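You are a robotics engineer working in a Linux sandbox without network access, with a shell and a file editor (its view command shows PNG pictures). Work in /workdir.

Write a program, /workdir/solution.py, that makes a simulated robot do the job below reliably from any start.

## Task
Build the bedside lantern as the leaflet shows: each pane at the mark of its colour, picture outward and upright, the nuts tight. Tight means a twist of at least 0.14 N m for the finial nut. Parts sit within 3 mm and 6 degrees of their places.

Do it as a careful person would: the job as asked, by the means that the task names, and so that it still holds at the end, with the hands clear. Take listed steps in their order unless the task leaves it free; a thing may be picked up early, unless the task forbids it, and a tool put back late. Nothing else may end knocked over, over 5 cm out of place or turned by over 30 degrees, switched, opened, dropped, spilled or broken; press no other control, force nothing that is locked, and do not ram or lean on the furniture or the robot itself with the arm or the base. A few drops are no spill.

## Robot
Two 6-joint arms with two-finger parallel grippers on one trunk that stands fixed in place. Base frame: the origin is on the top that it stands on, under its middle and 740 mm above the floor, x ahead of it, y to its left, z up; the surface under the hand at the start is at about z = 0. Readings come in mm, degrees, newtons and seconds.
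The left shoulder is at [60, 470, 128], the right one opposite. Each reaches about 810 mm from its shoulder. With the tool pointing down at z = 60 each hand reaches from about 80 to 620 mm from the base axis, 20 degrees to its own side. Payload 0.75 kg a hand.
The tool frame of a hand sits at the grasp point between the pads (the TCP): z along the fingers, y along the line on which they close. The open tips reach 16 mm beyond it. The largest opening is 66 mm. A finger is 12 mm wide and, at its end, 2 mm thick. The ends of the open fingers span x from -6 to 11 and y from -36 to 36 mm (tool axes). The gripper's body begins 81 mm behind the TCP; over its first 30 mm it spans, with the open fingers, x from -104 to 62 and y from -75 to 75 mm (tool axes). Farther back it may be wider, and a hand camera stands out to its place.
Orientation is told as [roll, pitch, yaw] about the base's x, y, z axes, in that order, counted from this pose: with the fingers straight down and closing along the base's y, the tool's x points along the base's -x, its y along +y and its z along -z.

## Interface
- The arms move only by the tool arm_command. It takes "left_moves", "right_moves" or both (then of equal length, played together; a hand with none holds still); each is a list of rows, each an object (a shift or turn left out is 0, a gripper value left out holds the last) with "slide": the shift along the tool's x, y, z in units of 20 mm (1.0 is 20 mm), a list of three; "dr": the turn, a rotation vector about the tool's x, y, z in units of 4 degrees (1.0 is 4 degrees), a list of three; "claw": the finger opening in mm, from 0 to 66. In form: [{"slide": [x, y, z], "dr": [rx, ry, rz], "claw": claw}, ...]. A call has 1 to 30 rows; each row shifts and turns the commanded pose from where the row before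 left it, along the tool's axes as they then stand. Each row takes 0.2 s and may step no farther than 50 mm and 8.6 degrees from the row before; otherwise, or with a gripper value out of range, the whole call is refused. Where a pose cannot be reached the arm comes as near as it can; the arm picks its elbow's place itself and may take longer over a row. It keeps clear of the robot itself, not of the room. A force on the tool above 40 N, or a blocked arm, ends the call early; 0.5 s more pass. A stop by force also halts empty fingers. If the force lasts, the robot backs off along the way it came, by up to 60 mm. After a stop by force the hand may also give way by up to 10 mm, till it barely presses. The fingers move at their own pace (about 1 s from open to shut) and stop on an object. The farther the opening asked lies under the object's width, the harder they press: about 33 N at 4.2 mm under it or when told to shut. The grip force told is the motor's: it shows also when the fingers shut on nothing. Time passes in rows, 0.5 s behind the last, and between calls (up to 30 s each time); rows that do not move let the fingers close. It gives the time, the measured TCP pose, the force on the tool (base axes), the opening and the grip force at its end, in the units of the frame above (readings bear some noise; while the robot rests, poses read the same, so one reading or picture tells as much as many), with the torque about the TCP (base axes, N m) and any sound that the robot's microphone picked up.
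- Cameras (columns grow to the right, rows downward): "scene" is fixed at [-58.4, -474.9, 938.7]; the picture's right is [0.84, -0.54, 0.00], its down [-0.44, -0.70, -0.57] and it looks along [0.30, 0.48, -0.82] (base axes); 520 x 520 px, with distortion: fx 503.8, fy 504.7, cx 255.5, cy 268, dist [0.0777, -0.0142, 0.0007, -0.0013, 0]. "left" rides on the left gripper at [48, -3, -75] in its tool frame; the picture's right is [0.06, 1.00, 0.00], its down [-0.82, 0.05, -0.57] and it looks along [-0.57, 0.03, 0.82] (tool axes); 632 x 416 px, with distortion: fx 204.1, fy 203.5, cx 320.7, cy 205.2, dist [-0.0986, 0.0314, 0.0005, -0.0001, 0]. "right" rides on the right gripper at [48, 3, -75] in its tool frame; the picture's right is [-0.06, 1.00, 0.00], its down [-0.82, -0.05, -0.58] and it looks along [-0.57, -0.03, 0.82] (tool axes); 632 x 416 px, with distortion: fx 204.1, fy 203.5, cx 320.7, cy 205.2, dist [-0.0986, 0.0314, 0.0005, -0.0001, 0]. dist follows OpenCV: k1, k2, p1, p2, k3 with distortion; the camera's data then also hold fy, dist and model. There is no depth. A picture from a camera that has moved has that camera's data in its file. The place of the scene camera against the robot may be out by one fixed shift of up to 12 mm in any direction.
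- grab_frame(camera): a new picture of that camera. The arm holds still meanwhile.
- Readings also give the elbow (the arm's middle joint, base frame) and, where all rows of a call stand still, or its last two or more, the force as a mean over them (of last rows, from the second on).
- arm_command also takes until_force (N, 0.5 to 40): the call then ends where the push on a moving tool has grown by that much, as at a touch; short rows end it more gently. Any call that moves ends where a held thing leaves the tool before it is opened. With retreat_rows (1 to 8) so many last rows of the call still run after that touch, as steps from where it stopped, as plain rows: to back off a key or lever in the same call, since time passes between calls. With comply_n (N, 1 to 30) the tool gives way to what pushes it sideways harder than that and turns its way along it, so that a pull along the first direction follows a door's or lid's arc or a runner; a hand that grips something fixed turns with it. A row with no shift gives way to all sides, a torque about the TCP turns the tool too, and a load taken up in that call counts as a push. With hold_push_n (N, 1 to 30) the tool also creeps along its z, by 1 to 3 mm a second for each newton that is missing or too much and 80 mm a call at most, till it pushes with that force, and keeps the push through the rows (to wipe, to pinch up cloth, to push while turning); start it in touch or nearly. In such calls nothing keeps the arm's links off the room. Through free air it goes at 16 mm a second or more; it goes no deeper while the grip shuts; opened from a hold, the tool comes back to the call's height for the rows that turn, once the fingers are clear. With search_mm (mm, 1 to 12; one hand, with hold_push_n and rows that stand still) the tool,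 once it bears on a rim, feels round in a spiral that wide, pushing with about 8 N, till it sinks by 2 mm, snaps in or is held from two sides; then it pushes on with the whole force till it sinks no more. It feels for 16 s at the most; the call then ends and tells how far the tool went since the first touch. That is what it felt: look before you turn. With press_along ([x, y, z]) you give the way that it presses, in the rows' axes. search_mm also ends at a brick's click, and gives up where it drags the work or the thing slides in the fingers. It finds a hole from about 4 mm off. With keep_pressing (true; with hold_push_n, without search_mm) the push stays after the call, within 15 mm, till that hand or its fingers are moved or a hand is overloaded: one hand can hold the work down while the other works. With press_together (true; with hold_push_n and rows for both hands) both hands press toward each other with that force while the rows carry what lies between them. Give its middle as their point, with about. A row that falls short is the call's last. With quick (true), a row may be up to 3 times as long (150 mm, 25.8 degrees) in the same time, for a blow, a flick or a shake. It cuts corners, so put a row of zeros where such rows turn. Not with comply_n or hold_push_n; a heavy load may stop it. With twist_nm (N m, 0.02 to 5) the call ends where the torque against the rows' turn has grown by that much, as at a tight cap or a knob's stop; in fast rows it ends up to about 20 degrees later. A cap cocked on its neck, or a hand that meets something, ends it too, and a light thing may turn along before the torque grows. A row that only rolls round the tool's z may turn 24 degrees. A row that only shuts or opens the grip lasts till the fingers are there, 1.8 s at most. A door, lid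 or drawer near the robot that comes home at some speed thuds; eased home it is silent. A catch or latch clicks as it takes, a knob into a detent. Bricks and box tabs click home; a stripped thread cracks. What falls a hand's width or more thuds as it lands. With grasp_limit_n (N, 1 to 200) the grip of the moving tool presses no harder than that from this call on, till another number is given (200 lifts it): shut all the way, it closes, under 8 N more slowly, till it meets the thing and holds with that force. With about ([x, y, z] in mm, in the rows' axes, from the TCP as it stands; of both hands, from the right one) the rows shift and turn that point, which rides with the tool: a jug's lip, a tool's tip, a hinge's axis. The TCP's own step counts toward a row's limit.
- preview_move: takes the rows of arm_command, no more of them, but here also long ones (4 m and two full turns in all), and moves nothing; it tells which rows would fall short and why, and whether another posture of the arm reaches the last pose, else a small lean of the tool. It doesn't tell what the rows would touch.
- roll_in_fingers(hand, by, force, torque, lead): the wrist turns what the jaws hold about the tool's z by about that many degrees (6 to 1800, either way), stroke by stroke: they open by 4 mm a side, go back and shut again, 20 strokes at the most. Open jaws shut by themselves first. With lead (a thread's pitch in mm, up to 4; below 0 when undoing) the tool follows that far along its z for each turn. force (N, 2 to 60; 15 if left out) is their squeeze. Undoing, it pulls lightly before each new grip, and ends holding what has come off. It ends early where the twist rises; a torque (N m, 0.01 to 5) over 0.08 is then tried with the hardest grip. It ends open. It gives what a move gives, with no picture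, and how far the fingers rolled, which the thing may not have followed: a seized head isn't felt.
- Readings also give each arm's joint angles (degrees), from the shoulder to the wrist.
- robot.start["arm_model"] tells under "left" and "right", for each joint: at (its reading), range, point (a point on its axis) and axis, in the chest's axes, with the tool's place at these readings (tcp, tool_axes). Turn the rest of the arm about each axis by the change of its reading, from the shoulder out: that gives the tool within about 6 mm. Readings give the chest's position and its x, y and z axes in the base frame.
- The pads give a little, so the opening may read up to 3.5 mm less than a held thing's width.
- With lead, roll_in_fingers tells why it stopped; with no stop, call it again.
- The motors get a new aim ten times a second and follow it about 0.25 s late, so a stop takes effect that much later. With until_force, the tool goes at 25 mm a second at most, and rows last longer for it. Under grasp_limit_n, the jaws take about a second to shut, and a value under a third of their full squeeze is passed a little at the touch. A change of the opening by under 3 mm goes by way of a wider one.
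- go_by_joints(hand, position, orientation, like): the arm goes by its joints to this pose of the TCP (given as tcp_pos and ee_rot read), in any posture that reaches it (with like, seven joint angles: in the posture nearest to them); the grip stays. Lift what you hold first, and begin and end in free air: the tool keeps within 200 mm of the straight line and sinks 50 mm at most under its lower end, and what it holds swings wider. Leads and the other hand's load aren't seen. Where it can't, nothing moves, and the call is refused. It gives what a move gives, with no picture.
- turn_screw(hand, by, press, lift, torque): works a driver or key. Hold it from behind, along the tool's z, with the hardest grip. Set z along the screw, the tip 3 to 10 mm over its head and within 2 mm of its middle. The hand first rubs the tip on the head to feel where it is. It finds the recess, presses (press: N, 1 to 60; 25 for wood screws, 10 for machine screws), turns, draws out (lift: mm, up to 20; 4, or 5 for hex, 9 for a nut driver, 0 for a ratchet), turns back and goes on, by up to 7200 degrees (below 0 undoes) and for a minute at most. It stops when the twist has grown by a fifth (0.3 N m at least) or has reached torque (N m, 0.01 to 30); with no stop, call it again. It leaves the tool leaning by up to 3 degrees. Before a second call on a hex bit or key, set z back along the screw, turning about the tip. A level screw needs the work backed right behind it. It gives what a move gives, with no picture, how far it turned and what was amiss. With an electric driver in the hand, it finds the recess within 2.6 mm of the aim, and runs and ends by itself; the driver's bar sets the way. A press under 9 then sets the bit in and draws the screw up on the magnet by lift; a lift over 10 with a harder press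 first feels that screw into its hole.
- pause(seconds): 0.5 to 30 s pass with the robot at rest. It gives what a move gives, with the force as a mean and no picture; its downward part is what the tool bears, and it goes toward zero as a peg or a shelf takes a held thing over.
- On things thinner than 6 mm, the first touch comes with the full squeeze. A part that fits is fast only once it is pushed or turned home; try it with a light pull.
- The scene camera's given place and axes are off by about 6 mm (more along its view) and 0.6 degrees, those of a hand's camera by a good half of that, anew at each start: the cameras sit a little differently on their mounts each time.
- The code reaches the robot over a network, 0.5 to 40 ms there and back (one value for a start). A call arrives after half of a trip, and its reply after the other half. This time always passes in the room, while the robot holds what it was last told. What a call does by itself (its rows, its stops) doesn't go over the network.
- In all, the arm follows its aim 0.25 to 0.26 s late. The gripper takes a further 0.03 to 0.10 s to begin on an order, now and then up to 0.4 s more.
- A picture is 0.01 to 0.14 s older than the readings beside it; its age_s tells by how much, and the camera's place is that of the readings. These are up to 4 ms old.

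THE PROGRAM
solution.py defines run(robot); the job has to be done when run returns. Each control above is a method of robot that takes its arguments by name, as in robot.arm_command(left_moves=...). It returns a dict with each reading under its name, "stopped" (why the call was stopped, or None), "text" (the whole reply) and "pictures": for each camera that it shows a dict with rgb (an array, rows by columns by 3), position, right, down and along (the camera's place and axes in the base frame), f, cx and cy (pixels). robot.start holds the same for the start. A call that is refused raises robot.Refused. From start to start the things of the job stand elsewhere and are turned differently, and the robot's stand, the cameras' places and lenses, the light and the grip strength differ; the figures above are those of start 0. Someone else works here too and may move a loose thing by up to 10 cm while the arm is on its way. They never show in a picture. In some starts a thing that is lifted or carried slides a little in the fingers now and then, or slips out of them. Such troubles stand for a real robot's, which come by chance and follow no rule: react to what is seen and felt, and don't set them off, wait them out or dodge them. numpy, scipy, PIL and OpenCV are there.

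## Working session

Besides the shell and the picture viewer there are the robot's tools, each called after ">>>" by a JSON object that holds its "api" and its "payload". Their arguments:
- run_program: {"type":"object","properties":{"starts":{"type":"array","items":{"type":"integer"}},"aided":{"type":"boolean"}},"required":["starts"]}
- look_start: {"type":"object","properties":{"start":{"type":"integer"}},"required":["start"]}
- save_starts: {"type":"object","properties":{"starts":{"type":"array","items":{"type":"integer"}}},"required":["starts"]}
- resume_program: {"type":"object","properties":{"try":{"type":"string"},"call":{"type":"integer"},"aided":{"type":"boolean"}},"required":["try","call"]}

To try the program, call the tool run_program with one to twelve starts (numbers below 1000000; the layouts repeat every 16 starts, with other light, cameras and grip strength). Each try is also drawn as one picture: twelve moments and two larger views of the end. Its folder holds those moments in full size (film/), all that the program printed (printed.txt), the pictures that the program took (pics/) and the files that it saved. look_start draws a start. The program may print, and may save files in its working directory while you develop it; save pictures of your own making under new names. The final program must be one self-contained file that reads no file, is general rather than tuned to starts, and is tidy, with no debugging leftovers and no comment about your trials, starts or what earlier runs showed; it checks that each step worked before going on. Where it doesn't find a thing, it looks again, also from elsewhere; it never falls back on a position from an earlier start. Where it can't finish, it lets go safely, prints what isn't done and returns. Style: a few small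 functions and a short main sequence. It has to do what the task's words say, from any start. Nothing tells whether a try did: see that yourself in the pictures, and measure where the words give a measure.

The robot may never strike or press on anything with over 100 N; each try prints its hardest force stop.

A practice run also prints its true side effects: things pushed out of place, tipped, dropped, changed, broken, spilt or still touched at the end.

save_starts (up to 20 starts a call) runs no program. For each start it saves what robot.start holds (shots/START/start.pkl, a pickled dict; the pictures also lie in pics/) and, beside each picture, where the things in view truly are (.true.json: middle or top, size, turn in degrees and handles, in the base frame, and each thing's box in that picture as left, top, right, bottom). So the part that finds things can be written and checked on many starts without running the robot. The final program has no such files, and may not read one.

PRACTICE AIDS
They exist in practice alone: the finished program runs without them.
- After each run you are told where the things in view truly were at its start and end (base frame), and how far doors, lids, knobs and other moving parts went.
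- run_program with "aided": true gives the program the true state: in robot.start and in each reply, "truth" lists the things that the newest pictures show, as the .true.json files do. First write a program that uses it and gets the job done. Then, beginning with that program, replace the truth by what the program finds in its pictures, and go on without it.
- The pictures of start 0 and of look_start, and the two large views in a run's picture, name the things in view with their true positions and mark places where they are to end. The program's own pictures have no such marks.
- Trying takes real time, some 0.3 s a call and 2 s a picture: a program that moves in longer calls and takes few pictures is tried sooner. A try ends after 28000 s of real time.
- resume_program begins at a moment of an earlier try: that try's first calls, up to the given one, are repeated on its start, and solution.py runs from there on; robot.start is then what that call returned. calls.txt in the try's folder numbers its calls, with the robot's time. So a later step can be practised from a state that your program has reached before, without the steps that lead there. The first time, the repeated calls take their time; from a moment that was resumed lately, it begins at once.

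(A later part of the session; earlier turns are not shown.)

View /workdir/runs/050_start117/film.png

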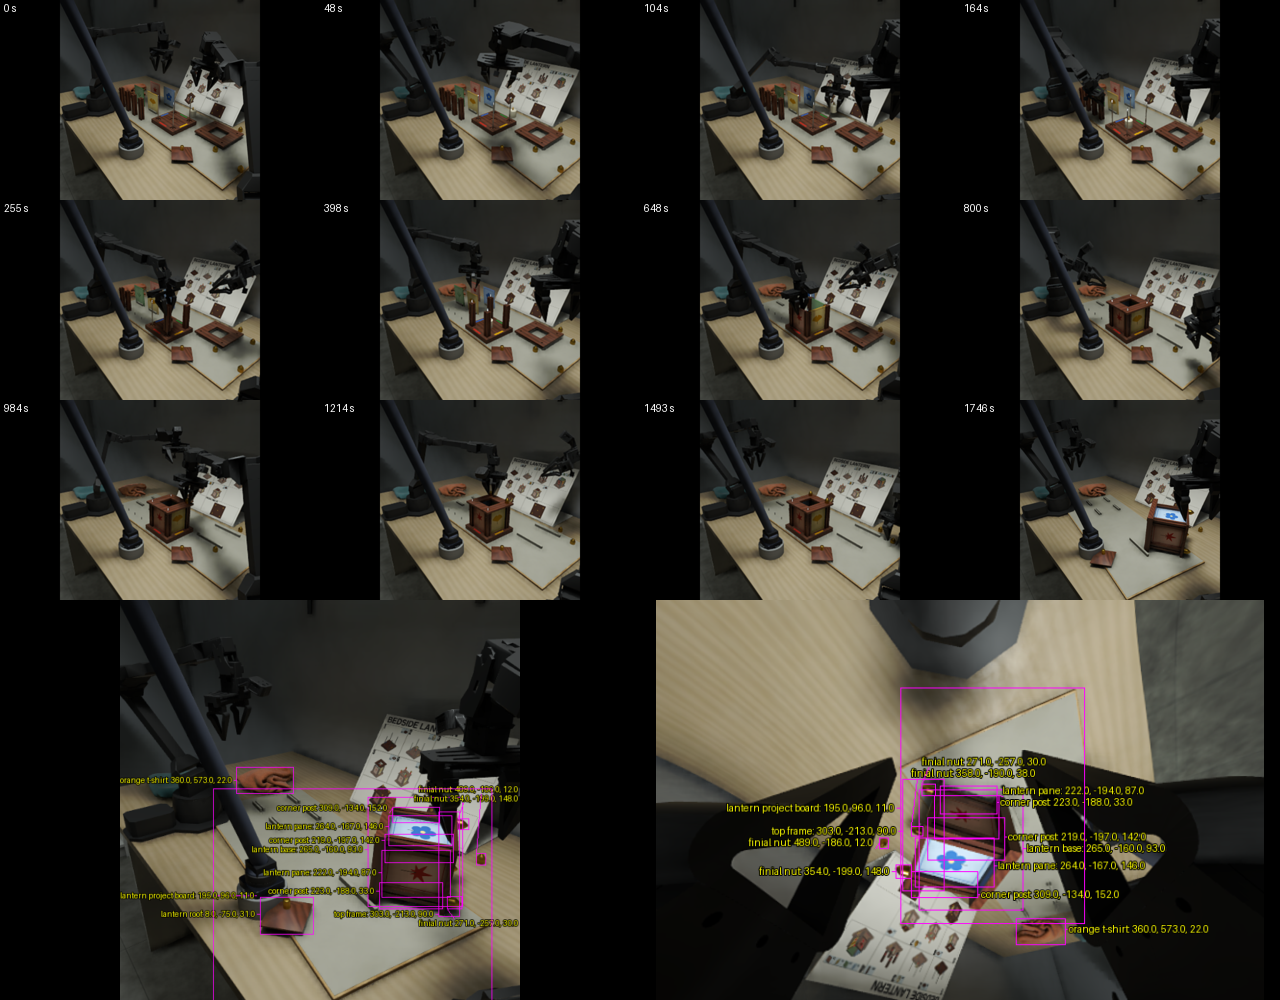

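```bash
cd /workdir && ls && wc -l src/*.py && cat src/h_steps.py
```

```text
__pycache__
build.sh
dev.py
devtools.py
kin.py
main.py
old
pics
runs
shots
solution.py
src
start0
tools
vis0.py
vis1.py
  118 src/a_geometry.py
  124 src/b_shapes.py
  246 src/c_vision.py
  251 src/d_arm.py
  310 src/e_look.py
  129 src/f_plan.py
  248 src/g_handle.py
  207 src/h_steps.py
 1633 total
# ---------------------------------------------------------------- the steps of the leaflet

SIDES = [pose(turn=90 * k * Z) for k in range(4)]
SEATED, TIGHT, WRIST_FRICTION = 0.09, 0.185, 0.03  # twists in N m
RUNNING_GRIP, FIRM_GRIP = pose((0.9, 0, 9)), pose((3, 0, 8))  # near the wrist's axis, and full on the pads
SLAB = Shape([box((-80, -80, 5), (80, 80, BASE_TOP))], spacing=10)


def work_site(arms, base):
    """The nearest place to which the base can slide so that it stands firm and an arm can turn each nut."""
    scene = base.scene

    def drawback(shift):
        rods = moved(shifted(base.world, shift), np.vstack(fourfold([(PITCH, PITCH, 0)])))
        reach = max(min(norm((rod - arm.root[:3, 3])[:2]) for arm in arms) for rod in rods)
        overhang = (abs(moved(inv(scene.board), rods)[:, :2]) - BOARD_SIZE / 2).max()
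        aside = norm(rods.mean(0)[:2] - (225, 8))
        return 3 * max(reach - 512, 0) + 2.5 * max(overhang + 13, 0) + 0.4 * aside + 0.05 * norm(shift) + 8 * shift.any()

    def room(shift):
        others = [thing for thing in scene.things if base not in (thing, thing.parent) and thing.parent is not arms[0].tool
                  and thing.parent is not arms[1].tool]
        return min(gap_between(SLAB, shifted(base.world, shift), thing.shape, thing.world) for thing in others)

    shifts = [np.array([x, y, 0]) for x in range(-160, 161, 8) for y in range(-96, 97, 8)]
    return next(base.world[:3, 3] + shift for shift in sorted(shifts, key=drawback) if not shift.any()
                or all(room(share * shift) > min(18, room(0 * shift) - 1 + 15 * share) for share in np.linspace(1, 0.1, 7)))


def slide_base(arm, candle, seat):
    """Slides the base toward the work site by the seated candle, as far as it goes easily."""
    base, ways = seat.parent, []
    site = work_site((arm, arm.other), base)
    while (way := (site - base.world[:3, 3]) * (1, 1, 0)) @ way > 6 ** 2 and norm(seat.offset(candle)[:2]) < 4:
        ways.append(norm(way))
        if len(ways) > 4 and ways[-5] - ways[-1] < 8:
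            break
        arm.other.park()
        before, height = candle.world[:3, 3], seat.offset(candle)[2]
        level = height + (-1 if height > 1.5 else np.clip((arm.force[2] - 4) / 4, 0, 2))
        arm.slide(shifted(seat.above(0), unit(way) * min(norm(way), 12) + level * Z) @ inv(candle.local))
        base.local = shifted(base.local, (candle.world[:3, 3] - before) * (1, 1, 0))
        base.loosen((3, 3, 1, 1, 1, 2))
        look(arm.photo(), [base, candle])
    if ways and norm(seat.offset(candle)) > 2.5:
        draw_out(arm, candle, seat)
        set_down(arm, candle, seat)


def hover_around(arm, nut, grip):
    """Keeps the open hand plumb around a nut on its rod, with the fingertips a little clear of the frame."""
    base = nut.parent
    for _ in range(4):
        tool = inv(base.world) @ arm.tool.world
        pads, lean = (tool @ grip)[:3, 3], np.cross(tool[:3, 2], -Z) / RAD
        error = np.r_[nut.local[:2, 3], FRAME_TOP + 12] - pads
        if np.all(abs(error) < (2, 2, 1.5)) and norm(lean) < 1:
            return
        arm.slide(base.world @ pose(pads + 0.8 * error, lean) @ pose(-pads) @ tool)


def new_stroke(arm, nut, seat, thread, grip):
    """Lets go of a nut that has this much thread left, winds the wrist back and takes the nut again."""
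    base = seat.parent
    arm.relax()
    arm.grip(36)
    nut.put(base, shifted(seat.local, (FRAME_TOP + max(thread, 0) - seat.local[2, 3]) * Z), np.divide(SNUG, 2))
    if moved(inv(base.world), arm.tool.world[:3, 3])[2] < FRAME_TOP + 19:
        arm.shift(4 * Z)
    arm.roll(-160)
    base.loosen((2, 2, 0.1, 0.1, 0.1, 1.5))
    if not any(track(hand.photo(), base) for hand in (arm, arm.other)):
        raise Mishap("the base is not where it was")
    hover_around(arm, nut, grip)
    pads = arm.tool.world @ grip
    arm.steer(grip, shifted(pads, nut.world[:3, 3] - pads[:3, 3]), 0.6)
    arm.grip(0)
    if not holds(arm, nut):
        raise Mishap("the nut is not between the fingers")


def turn_nut(arm, nut, base, thread):
    """One stroke of the last joint, quick while much thread is left. Gives the thread left and the twist reached."""
    twists, narrowest = [0, 0, 0], arm.gap
    while arm.aim[5] < 159:
        step = min(QUICK if thread > 1.5 + (QUICK > 50) * 0.7 else 5 if max(twists[-6:]) > SEATED else 15, 160 - arm.aim[5])
        turned = arm.roll(arm.aim[5] + step)
        thread -= turned * step / 360 * THREAD
        tips_clear = moved(inv(base.world), arm.tool.world[:3, 3])[2] > FRAME_TOP + 17.5
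        if not (turned and tips_clear and holds(arm, nut)):
            break
        twists.append(arm.twist - WRIST_FRICTION)
        narrowest = min(narrowest, arm.gap)
        slipping = arm.gap > narrowest + 0.5  # the nut's corners force the fingers apart
        if np.mean(twists[-3:]) > (SEATED if slipping else TIGHT):
            break
    return thread, np.convolve(twists, np.ones(3) / 3).max()


QUICK = 45


def tighten(arm, nut, seat):
    """Turns the nut down in strokes, bearing on it so that it does not draw the lantern's corner up."""
    thread, needed = min(seat.offset(nut)[2] + seat.local[2, 3] - FRAME_TOP, 5.2), TIGHT
    arm.relax()
    for _ in range(16):
        arm.press()
        thread, twist = turn_nut(arm, nut, seat.parent, thread)
        if twist > needed and thread < 1.5:
            return nut.put(seat.parent, shifted(seat.local, (FRAME_TOP - seat.local[2, 3]) * Z), SNUG)
        if twist > SEATED:  # weak fingers slip a little earlier, but still over the twist that is asked for
            needed = max(needed - 0.012, 0.15)
        new_stroke(arm, nut, seat, thread, FIRM_GRIP if twist > SEATED else RUNNING_GRIP)
    raise Mishap("a nut turns without getting tight")


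def farthest_first(arm, seats):
    return sorted(seats, key=lambda seat: -arm.range_to(seat.above(0)))


def mount_candle(arms, base, candle):
    bring(arms, base, candle, Place(base, pose(SOCKET * Z), BASE_TOP - SOCKET, plumb=True), finish=slide_base)


def mount_posts(arms, base, posts):
    rods = farthest_first(arms[0], [Place(base, side @ pose((PITCH, PITCH, SOCKET)), ROD_TOP - SOCKET) for side in SIDES])
    for index, post in enumerate(posts):
        bring(arms, base, post, rods[index], rods[index + 1:])


def mount_panes(arms, base, panes):
    panes = {Place(base, side @ pose((PITCH, 0, BASE_TOP)), FRAME_SEAT - BASE_TOP): pane for side, pane in zip(SIDES, panes)}
    slots = farthest_first(arms[0], panes)
    for index, slot in enumerate(slots):
        bring(arms, base, panes[slot], slot, [stop.turned(angle) for stop in slots[index + 1:] for angle in (0, 180)])


def mount_frame(arms, base, frame):
    bring(arms, base, frame, Place(base, pose(FRAME_SEAT * Z), ROD_TOP - FRAME_SEAT))


def mount_nuts(arms, base, nuts):
    rods = [Place(base, side @ pose((PITCH, PITCH, ROD_TOP - NUT_SINK)), NUT_SINK, plumb=True) for side in SIDES]
    ledges = [Place(base, side @ pose((PITCH + 3, 0, FRAME_TOP + 1))) for side in SIDES]
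    while rods:  # the rod that is hardest to reach first
        rod = max(rods, key=lambda rod: min(arm.range_to(rod.above(0)) for arm in arms))
        arm = min(arms, key=lambda arm: arm.range_to(rod.above(0)))
        nut = min((nut for nut in nuts if nut.parent is not base), key=lambda nut: arm.range_to(nut.world))
        bring(arms, base, nut, rod, ledges, tighten)
        rods.remove(rod)


def mount_roof(arms, base, roof):
    seat = Place(base, pose((FRAME_TOP - 6) * Z), 6)
    for _ in range(4):
        bring(arms, base, roof, seat)
        locate(arms, roof)
        if seat.has(roof):
            return
        print("Trying again: the roof is not seated.")
    raise Failure("the roof does not sit in the top frame")


def take_stock(arms):
    """Finds the base and, in the leaflet's order, the parts for each step."""
    scene = arms[0].scene
    base, photos = Node(scene, scene.table, pose((0, 0, -500)), shape=BASE, name="base"), []
    for _ in range(2):
        photos += survey(arms)
        if find_base(photos, base):
            break
    else:
        raise Failure("the base is not to be found")
    posts, panes, frame = find_jig(photos, scene)
    roof, candle = find_loose(photos, scene, ROOF, "roof"), find_loose(photos, scene, CANDLE, "candle")
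    nuts = [find_loose(photos, scene, NUT, "nut") for _ in SIDES]
    return base, (candle, posts, panes, frame, nuts, roof)


STEPS = {"candle": mount_candle, "posts": mount_posts, "panes": mount_panes, "top frame": mount_frame,
         "nuts": mount_nuts, "roof": mount_roof}


def wake(robot):
    """Both arms, raised clear of whatever may stand on the table."""
    scene = Scene()
    arms = [Arm(robot, scene, name) for name in ("left", "right")]
    for arm, other in (arms, arms[::-1]):
        arm.other = other
        arm.slide(arm.raised(arm.tool.world, max(0, 260 - arm.tool.world[2, 3])))
    return arms


def run(robot):
    arms, to_do = wake(robot), list(STEPS)
    try:
        base, parts = take_stock(arms)
        for (name, step), part in zip(STEPS.items(), parts):
            step(arms, base, part)
            to_do.remove(name)
        print("The lantern is built.")
    except (Failure, robot.Refused) as failure:
        print(f"Stopped: {failure}. Not done: {', '.join(to_do)}.")
    for arm in arms:
        with contextlib.suppress(Mishap, robot.Refused):
            arm.park()
```

```bash
cd /workdir && cat src/g_handle.py
```

```text
# ---------------------------------------------------------------- picking and placing

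def holds(arm, thing):
    return abs(arm.gap + 1.2 - thing.grasp.width) < min(thing.grasp.width / 2, 4)


def check_hold(arm, thing, guided=False):
    """Measures from both hands how the thing sits in the fingers, where it may have slid or, unless guided, swung."""
    if not holds(arm, thing):
        raise Mishap(f"the {thing.name} is not between the fingers")
    photos, pad = [arm.photo(), arm.other.photo()], arm.tool.world @ pose(PAD)
    down, swing = unit(-pad[2, :3] * (1, 0, 1)), 6 * (thing.shape.radius > 40 and not guided)
    freedom = adjoint(inv(thing.world) @ pad) @ np.transpose([[*4 * down, 0, 0, 0], [0, 0, 0, *swing * Y]])

    def fit(slide, angle, cov):
        shares, frame = joint_fit(photos, thing, pad @ pose(slide * down, angle * Y) @ inv(pad) @ thing.world, cov)
        return sum(share - 0.35 for share in shares) - 0.002 * (slide + abs(angle)), frame

    found, frame = max((fit(slide, angle, spread(SNUG) + freedom @ freedom.T)
                        for slide in (0, 12, 24) if slide < thing.shape.radius / 2 for angle in {0, *leans(2.5 * swing)}), key=first)
    if found > fit(0, 0, spread(SNUG))[0] + 0.15:
        thing.put(arm.tool, inv(arm.tool.world) @ frame, SNUG)
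    thing.loosen(np.divide(SNUG, 2))
    look(photos[0], [thing])
    if thing.shape is PANE:  # its own hand sees it only edge on
        thing.loosen((0, swing / 6, 1, swing / 6, 0, 0))
    look(photos[1], [thing])


def take_hold(arm, thing, grasp, place):
    """Closes the fingers on the thing where it rests."""
    def hand(height):
        return shifted(thing.world @ grasp.tool, height * Z)

    thing.grasp = grasp
    thing.put(place.parent, place.local, (1, 1, 1, 0.7, 0.7, 1), place.depth)
    top = height_over_pads(thing.shape, thing.world, hand(0))
    arm.travel(hand(top + HOVER), grasp.opening)
    for height in (top + 20, top + 10, 8):
        if height != top + 10:
            photo = arm.photo()
            look(photo)
            if look(photo, [thing]).get(thing, 1) < 0.3:
                raise Mishap(f"the {thing.name} is not where it was")
        arm.slide(hand(height))
    for _ in range(4):
        arm.steer(pose(PAD), hand(0) @ pose(PAD), 1)
        if (height := arm.tool.world[2, 3] - hand(0)[2, 3]) < 1.2:
            break
        arm.shift(-height * Z)
        if arm.force[2] > 11 or arm.stopped:  # a fingertip has touched down
            arm.relax()
            break
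    if arm.tool.world[2, 3] > hand(7)[2, 3]:
        raise Mishap(f"the hand does not get down to the {thing.name}")
    arm.grip(0)
    if not holds(arm, thing):
        raise Mishap(f"the fingers have missed the {thing.name}")
    place.local = thing.local
    centred = unpose(inv(arm.tool.world) @ hand(0)) * (1, 0, 1, 0, 1, 0)
    thing.put(arm.tool, nudged(np.eye(4), centred) @ inv(grasp.tool), (0.8, 0.8, 0.8, 1, 1, 1))


def move_along(arm, thing, place, height):
    """Moves the held thing along its guides to a height over its place. Gives how far over that it stays."""
    drop = place.offset(thing)[2] - height
    if place.depth and drop > 0 and height > max(place.depth - 7, -2):
        arm.dip(drop)
    else:
        arm.shift(-drop * place.parent.world[:3, 2])
    return place.offset(thing)[2] - height


def draw_out(arm, thing, place, height=HOVER):
    """Lifts the held thing straight out of its guides."""
    arm.relax()
    while (rest := place.depth + height - place.offset(thing)[2]) > 6:
        if move_along(arm, thing, place, place.offset(thing)[2] + min(rest, 30)) < -22 or arm.stopped:
            raise Mishap(f"the {thing.name} does not come free")


def watch(arm, thing, target, poses):
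    """Brings the idle arm's camera to where it sees the held thing from the side, clear of the other arm's poses."""
    busy = [part for tool in poses for part in arm.other.body(arm.other.solve(tool), 66)]
    across, best = heading(poses[0][:3, 1]), 30 if thing.shape is PANE else 70
    azimuths = (-45, -60, -30, -90, -120) if arm.side > 0 else (135, 120, 45, 60, 30, 90)
    azimuths = sorted(azimuths, key=lambda azimuth: abs(abs((azimuth - across + 90) % 180 - 90) - best) + 4 * azimuths.index(azimuth))
    for azimuth, distance, dip in itertools.product(azimuths, (220, 280, 340), (20, 35)):
        view = gaze(arm, target, azimuth, dip, distance)
        if (arm.reaches(view) and gap_among(arm.body(arm.solve(view), 66), busy) > 45
                and arm.clearance(arm.solve(view), 66) > 20 and arm.route(view, 66)):
            return arm.travel(view, 66)


def observe(arm, thing, place):
    """Looks from both hands at what stands around the thing's place."""
    parent = place.parent
    around = [part for part in arm.scene.things if part.parent is parent and norm(part.local[:2, 3] - place.local[:2, 3]) < 140]
    photos = [arm.photo(), arm.other.photo()]
    if parent.shape is BASE:
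        parent.loosen((1, 1, 0.1, 0.1, 0.1, 0.5))
        if not any([track(photo, parent) for photo in photos]):
            raise Mishap("the base is not where it was")
    look(photos[0], around)
    look(photos[1], [*around, thing])


def lower(arm, thing, place, goal, free_force, aside=0):
    """Lowers the held thing step by step to a height over its place. Tells if it got there without resistance."""
    lag, wiggled = 0, False
    while (height := place.offset(thing)[2]) > goal + 1:
        drop, over_guides = np.clip(height / 2, 3, 22), height - place.depth
        if place.depth and over_guides > 1:
            target = arm.before_dip(place.above(place.depth, aside), over_guides)
            arm.steer(thing.local, target, 0.4 + 0.04 * max(over_guides - 3, 0) ** 2)
            height, drop = place.offset(thing)[2], max(over_guides / 2, 3)
        lag += move_along(arm, thing, place, max(goal - 1, height - drop))
        if lag > 16 or (lag > 2 and arm.force[2] > free_force + 5) or arm.stopped:
            if wiggled or height < 2.5 or not place.depth:
                return False
            arm.wiggle()
            lag, wiggled = lag - height + place.offset(thing)[2], True
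    return True


def insert(arm, thing, place, aside):
    """One try to lower the held thing into its guides, aiming a little aside. Tells if it is home."""
    depth, free_force = place.depth, 5
    for height in (22, 14, 8):
        if place.offset(thing)[2] > depth + height:
            arm.slide(arm.before_dip(place.above(depth, aside), height) @ inv(thing.local))
            free_force = max(free_force, arm.force[2])
    observe(arm, thing, place)
    for goal in [depth - step for step in (5, 16) if depth - step > 8] + [-10]:
        free = lower(arm, thing, place, goal, free_force, aside)
        observe(arm, thing, place)
        check_hold(arm, thing, guided=place.offset(thing)[2] < depth / 2)
        if not free or tilt(inv(place.above(0)) @ thing.world) > 3:
            break
    offset = abs(place.offset(thing))
    return offset[2] < 2.8 and norm(offset[:2]) < (6 if depth > 100 else 4) if depth else offset[2] < 8


def feel_frame(arm, nut, seat):
    """Touches the top frame beside a rod with the held nut. Gives the joint angles at the touch."""
    beside = Place(seat.parent, shifted(seat.local, seat.local[:3, 3] * (-0.38, -0.05, -1) + FRAME_TOP * Z))
    observe(arm, nut, beside)
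    arm.slide(beside.above(18) @ inv(nut.local))
    lower(arm, nut, beside, -10, 5)
    arm.press()
    angles = arm.joints.angles
    draw_out(arm, nut, beside)
    return angles


def on_thread(arm, seat, touch):
    """Tells if the rod has entered the held nut, by how much higher the hand stands than at the touch of the frame."""
    arm.press()
    rise = (arm.tool.world - arm.tool_at(touch))[:3, 3] @ seat.parent.world[:3, 2]
    return FRAME_TOP + rise - seat.local[2, 3] < NUT_SINK / 2 + 0.2


def set_down(arm, thing, place):
    """Brings the held thing to rest at a place, and sees that it is home."""
    def hand(height):
        return place.above(height) @ inv(thing.local)

    depth = place.depth
    if place.parent.shape is BASE and place.local[2, 3] + depth + HOVER < ROD_TOP:
        arm.travel(arm.raised(hand(depth + HOVER), 110))
        observe(arm, thing, place)
    arm.travel(arm.raised(hand(depth), HOVER))
    if depth:
        poses = [hand(height) @ pose(turn=roll * Z) for height in (0, depth / 2, depth + HOVER)
                 for roll in range(0, 360, 45 if thing.shape is NUT else 360)]
        watch(arm.other, thing, place.above(depth + 15)[:3, 3], poses)
    for attempt in range(10):
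        if attempt:
            draw_out(arm, thing, place, 28)
        aside = moved(pose(turn=137 * attempt * Z), 0.6 * math.sqrt(max(attempt - 1, 0)) * X)
        touch = feel_frame(arm, thing, place) if depth and thing.shape is NUT else None
        observe(arm, thing, place)
        check_hold(arm, thing)
        with contextlib.suppress(Mishap):  # a part that misses may tip the lantern, until it is lifted again
            if insert(arm, thing, place, aside) and (touch is None or on_thread(arm, place, touch)):
                return
    raise Mishap(f"the {thing.name} does not go in")


def release(arm, thing, place):
    """Lets go and draws the hand away."""
    arm.relax()
    arm.grip(thing.grasp.opening)
    if thing.parent is arm.tool:
        thing.put(place.parent, place.local, (0.5, 0.5, 1, 0.4, 0.4, 1.5), place.depth)
    start = arm.tool.world
    for height in (10, max(height_over_pads(thing.shape, thing.world, start), 0) + 30):
        arm.slide(shifted(start, height * Z))


def back_off(arm, thing, start, end):
    """After a mishap: sets the thing down wherever that works, if it is still held, and frees the hand."""
    def nearest():
        return min(places, key=lambda place: norm(place.offset(thing)))

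    places = [start, end]
    if thing.parent is arm.tool and holds(arm, thing):
        spots = sorted((easiest_hold(thing, arm, thing.grasp, spot) for spot in free_spots(thing)), key=first)
        for place in [start, *[spot for effort, spot in spots[:3] if effort < np.inf], end, start]:
            with contextlib.suppress(Mishap):
                draw_out(arm, thing, nearest())
                places.append(place)
                set_down(arm, thing, place)
                break
    release(arm, thing, nearest())


def bring(arms, base, thing, seat, stops=(), finish=None):
    """Mounts the thing on its seat, with new grips at stops as needed, and tries again after a mishap."""
    failed = []
    for _ in range(12):
        loose = thing.parent is thing.scene.table
        if loose:
            locate(arms, thing)
        reached = seat.has(thing)
        arm, grasp, start, end, last = plan(arms, thing, seat, [*stops, *(free_spots(thing) if loose else ())], failed)
        try:
            arm.other.park()
            take_hold(arm, thing, grasp, start)
            if not reached:
                draw_out(arm, thing, start)
                check_hold(arm, thing)
                set_down(arm, thing, end)
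            if last and finish:
                finish(arm, thing, end)
            release(arm, thing, end)
            if last:
                return
        except Mishap as mishap:
            print(f"Trying again: {mishap}.")
            failed.append((arm, grasp))
            back_off(arm, thing, start, end)
            locate(arms, base)
            if thing.parent is not thing.scene.table:
                locate(arms, thing)
    raise Failure(f"the {thing.name} could not be mounted")
```

```bash
cd /workdir && cat src/d_arm.py
```

```text
# ---------------------------------------------------------------- the arms

REACH_OF_JOINTS = np.array([9, 9, 7, 4, 4, 2])
SHOULDER, YIELDING, LAST_JOINT = np.eye(6)[[1, 4, 5]]


class Arm:
    """One arm: its calibrated tool and camera, and its motion."""

    def __init__(self, robot, scene, name):
        self.robot, self.scene, self.name = robot, scene, name
        self.side = 1 if name == "left" else -1
        self.root = pose((60, 470 * self.side, 128))
        self.other, self.mount, self.tension = None, None, np.zeros(6)
        scene.fixtures.append((ARM_FOOT, self.root))
        self.stand = Node(scene, None, self.root, (4, 2, 1.5, 0.25, 0.25, 0.25))
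        self.joints = Joints(scene, self.stand, slack=(0.8, 0.5, 0.5, 2.5, 1.5, 2.5))
        self.tool = Node(scene, self.joints, slack=(0.5, 0.5, 0.7, 0.15, 0.15, 0.15))
        picture = robot.start["pictures"][name]
        self.note(robot.start)
        self.command, self.claw, self.in_step = self.reading, 66, False
        self.camera = Node(scene, self.tool, inv(self.reading) @ camera_pose(picture), (2.5, 2.5, 5, 0.3, 0.3, 0.3))

    def note(self, reply):
        self.reply, self.stopped = reply, bool(reply.get("stopped")) or "out of reach" in reply.get("text", "")
        turn = Rotation.from_euler("xyz", reply[self.name + "_ee_rot"], degrees=True).as_rotvec(degrees=True)
        self.follow(pose(reply[self.name + "_tcp_pos"], turn) @ pose(turn=180 * Y))
        self.gap, self.squeeze = reply[self.name + "_finger_gap"], reply[self.name + "_grip_force"]
        self.force, self.twist = np.array(reply[self.name + "_contact_force"]), reply[self.name + "_moment"][2]

    def follow(self, reading):
        angles = joint_angles(self.root, reading)
        if self.joints.angles.any():
            travel = min(norm((angles - self.joints.angles) * (2, 2, 2, 1, 1, 1)) / 150, 1)
            self.tool.loosen(np.array([0.25, 0.25, 0.25, 0.06, 0.06, 0.06]) * math.sqrt(travel))
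        self.reading, self.joints.angles = reading, angles

    def solve(self, tool):
        """The joint readings at which the tool truly has this pose."""
        return joint_angles(self.stand.local, tool @ inv(self.tool.local), 13) - self.joints.offsets

    def tool_at(self, angles):
        return joint_frames(self.stand.local, angles + self.joints.offsets)[-1] @ self.tool.local

    def range_to(self, frame):
        return norm((frame - self.root)[:2, 3])

    def reaches(self, tool):
        angles = self.solve(tool)
        return bool(np.all((LOWEST <= angles) & (angles <= HIGHEST)))

    def play(self, path, claw=None):
        """Commands a list of joint angles, one for each row. Tells if the arm has followed."""
        self.claw = self.claw if claw is None else claw
        for batch in itertools.batched(path, 30):
            rows = []
            for angles in batch:
                goal = joint_frames(self.root, angles)[-1]
                step, self.command = unpose(inv(self.command) @ goal), goal
                rows.append({"slide": list(step[:3] / 20), "dr": list(step[3:] / 4), "claw": self.claw})
            try:
                self.note(self.robot.arm_command(**{self.name + "_moves": rows}))
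            except self.robot.Refused:
                self.stopped = True
            if self.stopped:
                self.command, self.in_step = self.reading, False
                return False
        return True

    def get_in_step(self):
        """After a stop the robot's own aim is known only roughly; an absolute move sets it anew."""
        turn = Rotation.from_matrix((self.command @ pose(turn=180 * Y))[:3, :3]).as_euler("xyz", degrees=True)
        with contextlib.suppress(self.robot.Refused):
            self.note(self.robot.go_by_joints(hand=self.name, position=list(self.command[:3, 3]), orientation=list(turn),
                                              like=self.reply[self.name + "_joint angles"]))
            self.in_step = True

    @property
    def held(self):
        return [thing for thing in self.scene.things if thing.parent is self.tool]

    @property
    def aim(self):
        return joint_angles(self.root, self.command)

    @property
    def lead(self):
        return self.aim - self.joints.angles - self.allowance(self.joints.angles)

    def allowance(self, angles):
        """How far the command has to lie ahead of the joints, against their friction and the arm's weight."""
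        upper, fore = np.sin(np.cumsum(angles[1:3]) * RAD)
        load = upper + 0.75 * fore
        return self.tension * (0.1, 0.05 + 0.5 * abs(load), 0.48, 0.1, 0.15, 0.08) - (0, 0.95 * load, 0.5 * fore, 0, 0, 0)

    def rows(self, waypoints, pace, lead=0):
        """Commands, row by row, for a way through the waypoints at about this many mm a row, with a soft start and stop."""
        fine = [self.aim]
        for start, goal in itertools.pairwise([self.joints.angles, *waypoints]):
            count = 1 + int(abs(goal - start).max() / 2)
            for angles in np.linspace(start, goal, count + 1)[1:]:
                self.tension = np.clip(self.tension + (goal - start) / count / 0.12, -1, 1)
                fine.append(angles + self.allowance(angles) + lead)
        frames = [joint_frames(self.root, angles)[-1] for angles in fine]
        steps = np.array([unpose(inv(a) @ b) for a, b in zip(frames, frames[1:])])
        cost = np.r_[0, np.cumsum(np.maximum(norm(steps[:, :3], axis=1) / pace, norm(steps[:, 3:], axis=1) / 8) + 1e-6)]
        speed = np.ones(1) if cost[-1] <= 0.5 else np.r_[0.5, np.ones(max(math.ceil(cost[-1] - 1), 0)), 0.5]
        marks = np.cumsum(speed) / speed.sum() * cost[-1]
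        return list(np.array([np.interp(marks, cost, column) for column in np.array(fine).T]).T)

    def body(self, angles, claw):
        frames = joint_frames(self.stand.local, angles + self.joints.offsets)
        tool = frames[-1] @ self.tool.local
        return [(jaws(round(claw)), tool), (HOUSING, tool), (ARM_TUBE, frames[3])]

    def clearance(self, angles, claw, alone=False):
        """The distance between the arm, with what it holds, and all else."""
        body = self.body(angles, claw) + [(thing.shape, self.tool_at(angles) @ thing.local) for thing in self.held]
        other = [] if alone else self.other.body(self.other.joints.angles, self.other.gap)
        return min(self.scene.clearance(body, self.held), gap_among(body, other) - 25)

    def raised(self, tool, height):
        """This pose higher up, drawn in toward the shoulder as far as the reach demands."""
        inward = unit((self.root[:3, 3] - tool[:3, 3]) * (1, 1, 0))
        poses = (shifted(tool, height * Z + step * inward) for step in range(0, 200, 10))
        return next(filter(self.reaches, poses), tool)

    def route(self, tool, claw):
        """Joint waypoints of a clear way to this pose, or None."""
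        start, goal = self.joints.angles, self.solve(tool)
        if self.clearance(goal, claw) < 3:
            return None
        at_ends = min(self.clearance(start, claw), self.clearance(goal, claw)) - 1.5

        @functools.cache
        def clear(a, b, needed):
            steps = list(np.linspace(a, b, 2 + int(norm(np.subtract(b, a) * REACH_OF_JOINTS) / 20)))
            return all(self.clearance(angles, claw) > needed for angles in steps[3::4] + steps)

        lifts = sorted(itertools.product((0, 40, 90, 160, 240), repeat=2), key=sum)
        detours = [[], [self.home], *([pointing((x, y * self.side, 300), -60 * self.side, 30)] for x in (280, 400) for y in (150, 0))]
        margins = [(14, 0 * X), *((6, 40 * aside) for aside in (0 * X, X, -X, Y, -Y))]
        for (margin, aside), detour, (up, down) in itertools.product(margins, detours, lifts):
            stops = self.raised(shifted(self.tool.world, aside), up), *detour, self.raised(shifted(tool, aside), down)
            way = [start, *map(self.solve, stops), goal]
            if all(clear(tuple(a), tuple(b), min(margin, at_ends)) for a, b in itertools.pairwise(way)):
                return way[1:]
        return None

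    def try_travel(self, tool, claw=None):
        """By a clear way to a true tool pose. Tells if there was a way."""
        if not self.in_step:
            self.get_in_step()
        way = self.route(tool, max(self.gap, claw or 0))
        if way is None:
            return False
        path = self.rows(way, 35)
        if not self.play(path + path[-1:], claw):
            raise Mishap(f"the {self.name} arm was stopped on its way")
        return True

    def travel(self, tool, claw=None):
        """Goes to a pose, and to that end sends the arms home if they are in each other's way."""
        for mover in (self.other, self, self.other, self):
            if self.try_travel(tool, claw):
                return
            if mover.away:
                mover.try_travel(mover.home)
        raise Mishap(f"the {self.name} arm finds no clear way")

    @property
    def home(self):
        return pointing((135, 345 * self.side, 280), -60 * self.side)

    @property
    def away(self):
        return norm(self.tool.world - self.home) > 40

    def park(self):
        if self.away:
            self.travel(self.home)

    def slide(self, tool):
        """On a straight line to a true tool pose, keeping up whatever lead the command has over the joints."""
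        lead, start = self.lead, self.tool.world
        count = 1 + int(norm(tool[:3, 3] - start[:3, 3]) / 10)
        return self.play(self.rows([self.solve(between(start, tool, (k + 1) / count)) for k in range(count)], 12, lead))

    def relax(self):
        """Takes the command back to the joints, so that the hand presses on nothing."""
        self.tension = np.zeros(6)
        self.play(self.rows([self.joints.angles], 12))

    def press(self):
        """Bears straight down from the shoulder and the elbow alone, too lightly for the held thing to slip."""
        for _ in range(3):
            if abs(missing := 0.42 * min(self.squeeze, 33) - self.force[2]) > 2.5:
                self.play([self.aim + np.clip(missing, -15, 15) * np.array([0, 0.08, 0.04, 0, 0, 0])])

    def shift(self, way):
        return self.slide(shifted(self.tool.world, way))

    def before_dip(self, frame, drop):
        """The pose from which a dip by so much leads to this frame."""
        shoulder = self.stand.local @ pose(turn=(self.joints.angles + self.joints.offsets)[0] * Z)
        return shoulder @ pose(turn=-drop / self.range_to(frame) / RAD * Y) @ inv(shoulder) @ frame

    def nudge(self, step):
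        """A fine move of the joints. The robot ignores very small turns, so the last joint rocks a little meanwhile."""
        aim, angles, before = self.aim, self.joints.angles, self.allowance(self.joints.angles)
        self.tension = np.clip(self.tension + step / 0.12, -1, 1)
        step = step + SHOULDER * (self.allowance(angles + step) - before)
        return self.play([aim + 0.4 * step + LAST_JOINT, aim + step - 0.7 * LAST_JOINT, aim + step])

    def dip(self, drop):
        """Lowers the hand from the shoulder alone, so that no other joint slips and the hand keeps its line."""
        return self.nudge(SHOULDER * drop / self.range_to(self.tool.world) / RAD)

    def steer(self, local, target, tolerance=0.5):
        """Swings a frame that rides on the tool over a target from the wrist alone, whose light joints stick the least."""
        for attempt in range(6):
            tool = self.tool.world
            frame, wrist = tool @ local, moved(tool, -HAND * Z)
            error = np.r_[(target - frame)[:2, 3], 0, 0.8 * unpose(target @ inv(frame))[5]]
            effect = np.c_[np.cross(np.eye(3), frame[:3, 3] - wrist) * RAD * (1, 1, 0.3), 0.8 * Z].T
            turn = np.linalg.lstsq(effect, error)[0]
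            if norm(effect @ turn) < tolerance + 0.05 * attempt:
                return
            self.nudge(0.8 * (self.solve(pose(wrist, turn) @ pose(-wrist) @ tool) - self.solve(tool)))

    def wiggle(self):
        """Small circles of the wrist, which free a part that has caught in its guides."""
        angles = np.arange(12) * math.pi / 3
        self.play([*self.aim + np.c_[np.zeros((12, 3)), np.sin(angles), np.cos(angles), 1.5 * np.sin(angles / 2)], self.aim])

    def roll(self, angle):
        """Turns the last joint, after the wrist has given way to whatever pushes it aside."""
        start = self.aim + YIELDING * (self.joints.angles - self.aim)
        return self.play(np.linspace(start, np.r_[start[:5], angle], 2 + int(abs(angle - start[5]) / 23)))

    def grip(self, claw):
        self.play([self.aim] * 3, claw)

    def photo(self):
        picture = self.robot.grab_frame(camera=self.name)["pictures"][self.name]
        if self.mount is None:
            self.mount = inv(self.reading) @ camera_pose(picture)
        self.follow(camera_pose(picture) @ inv(self.mount))
        return Photo(picture, self)
```

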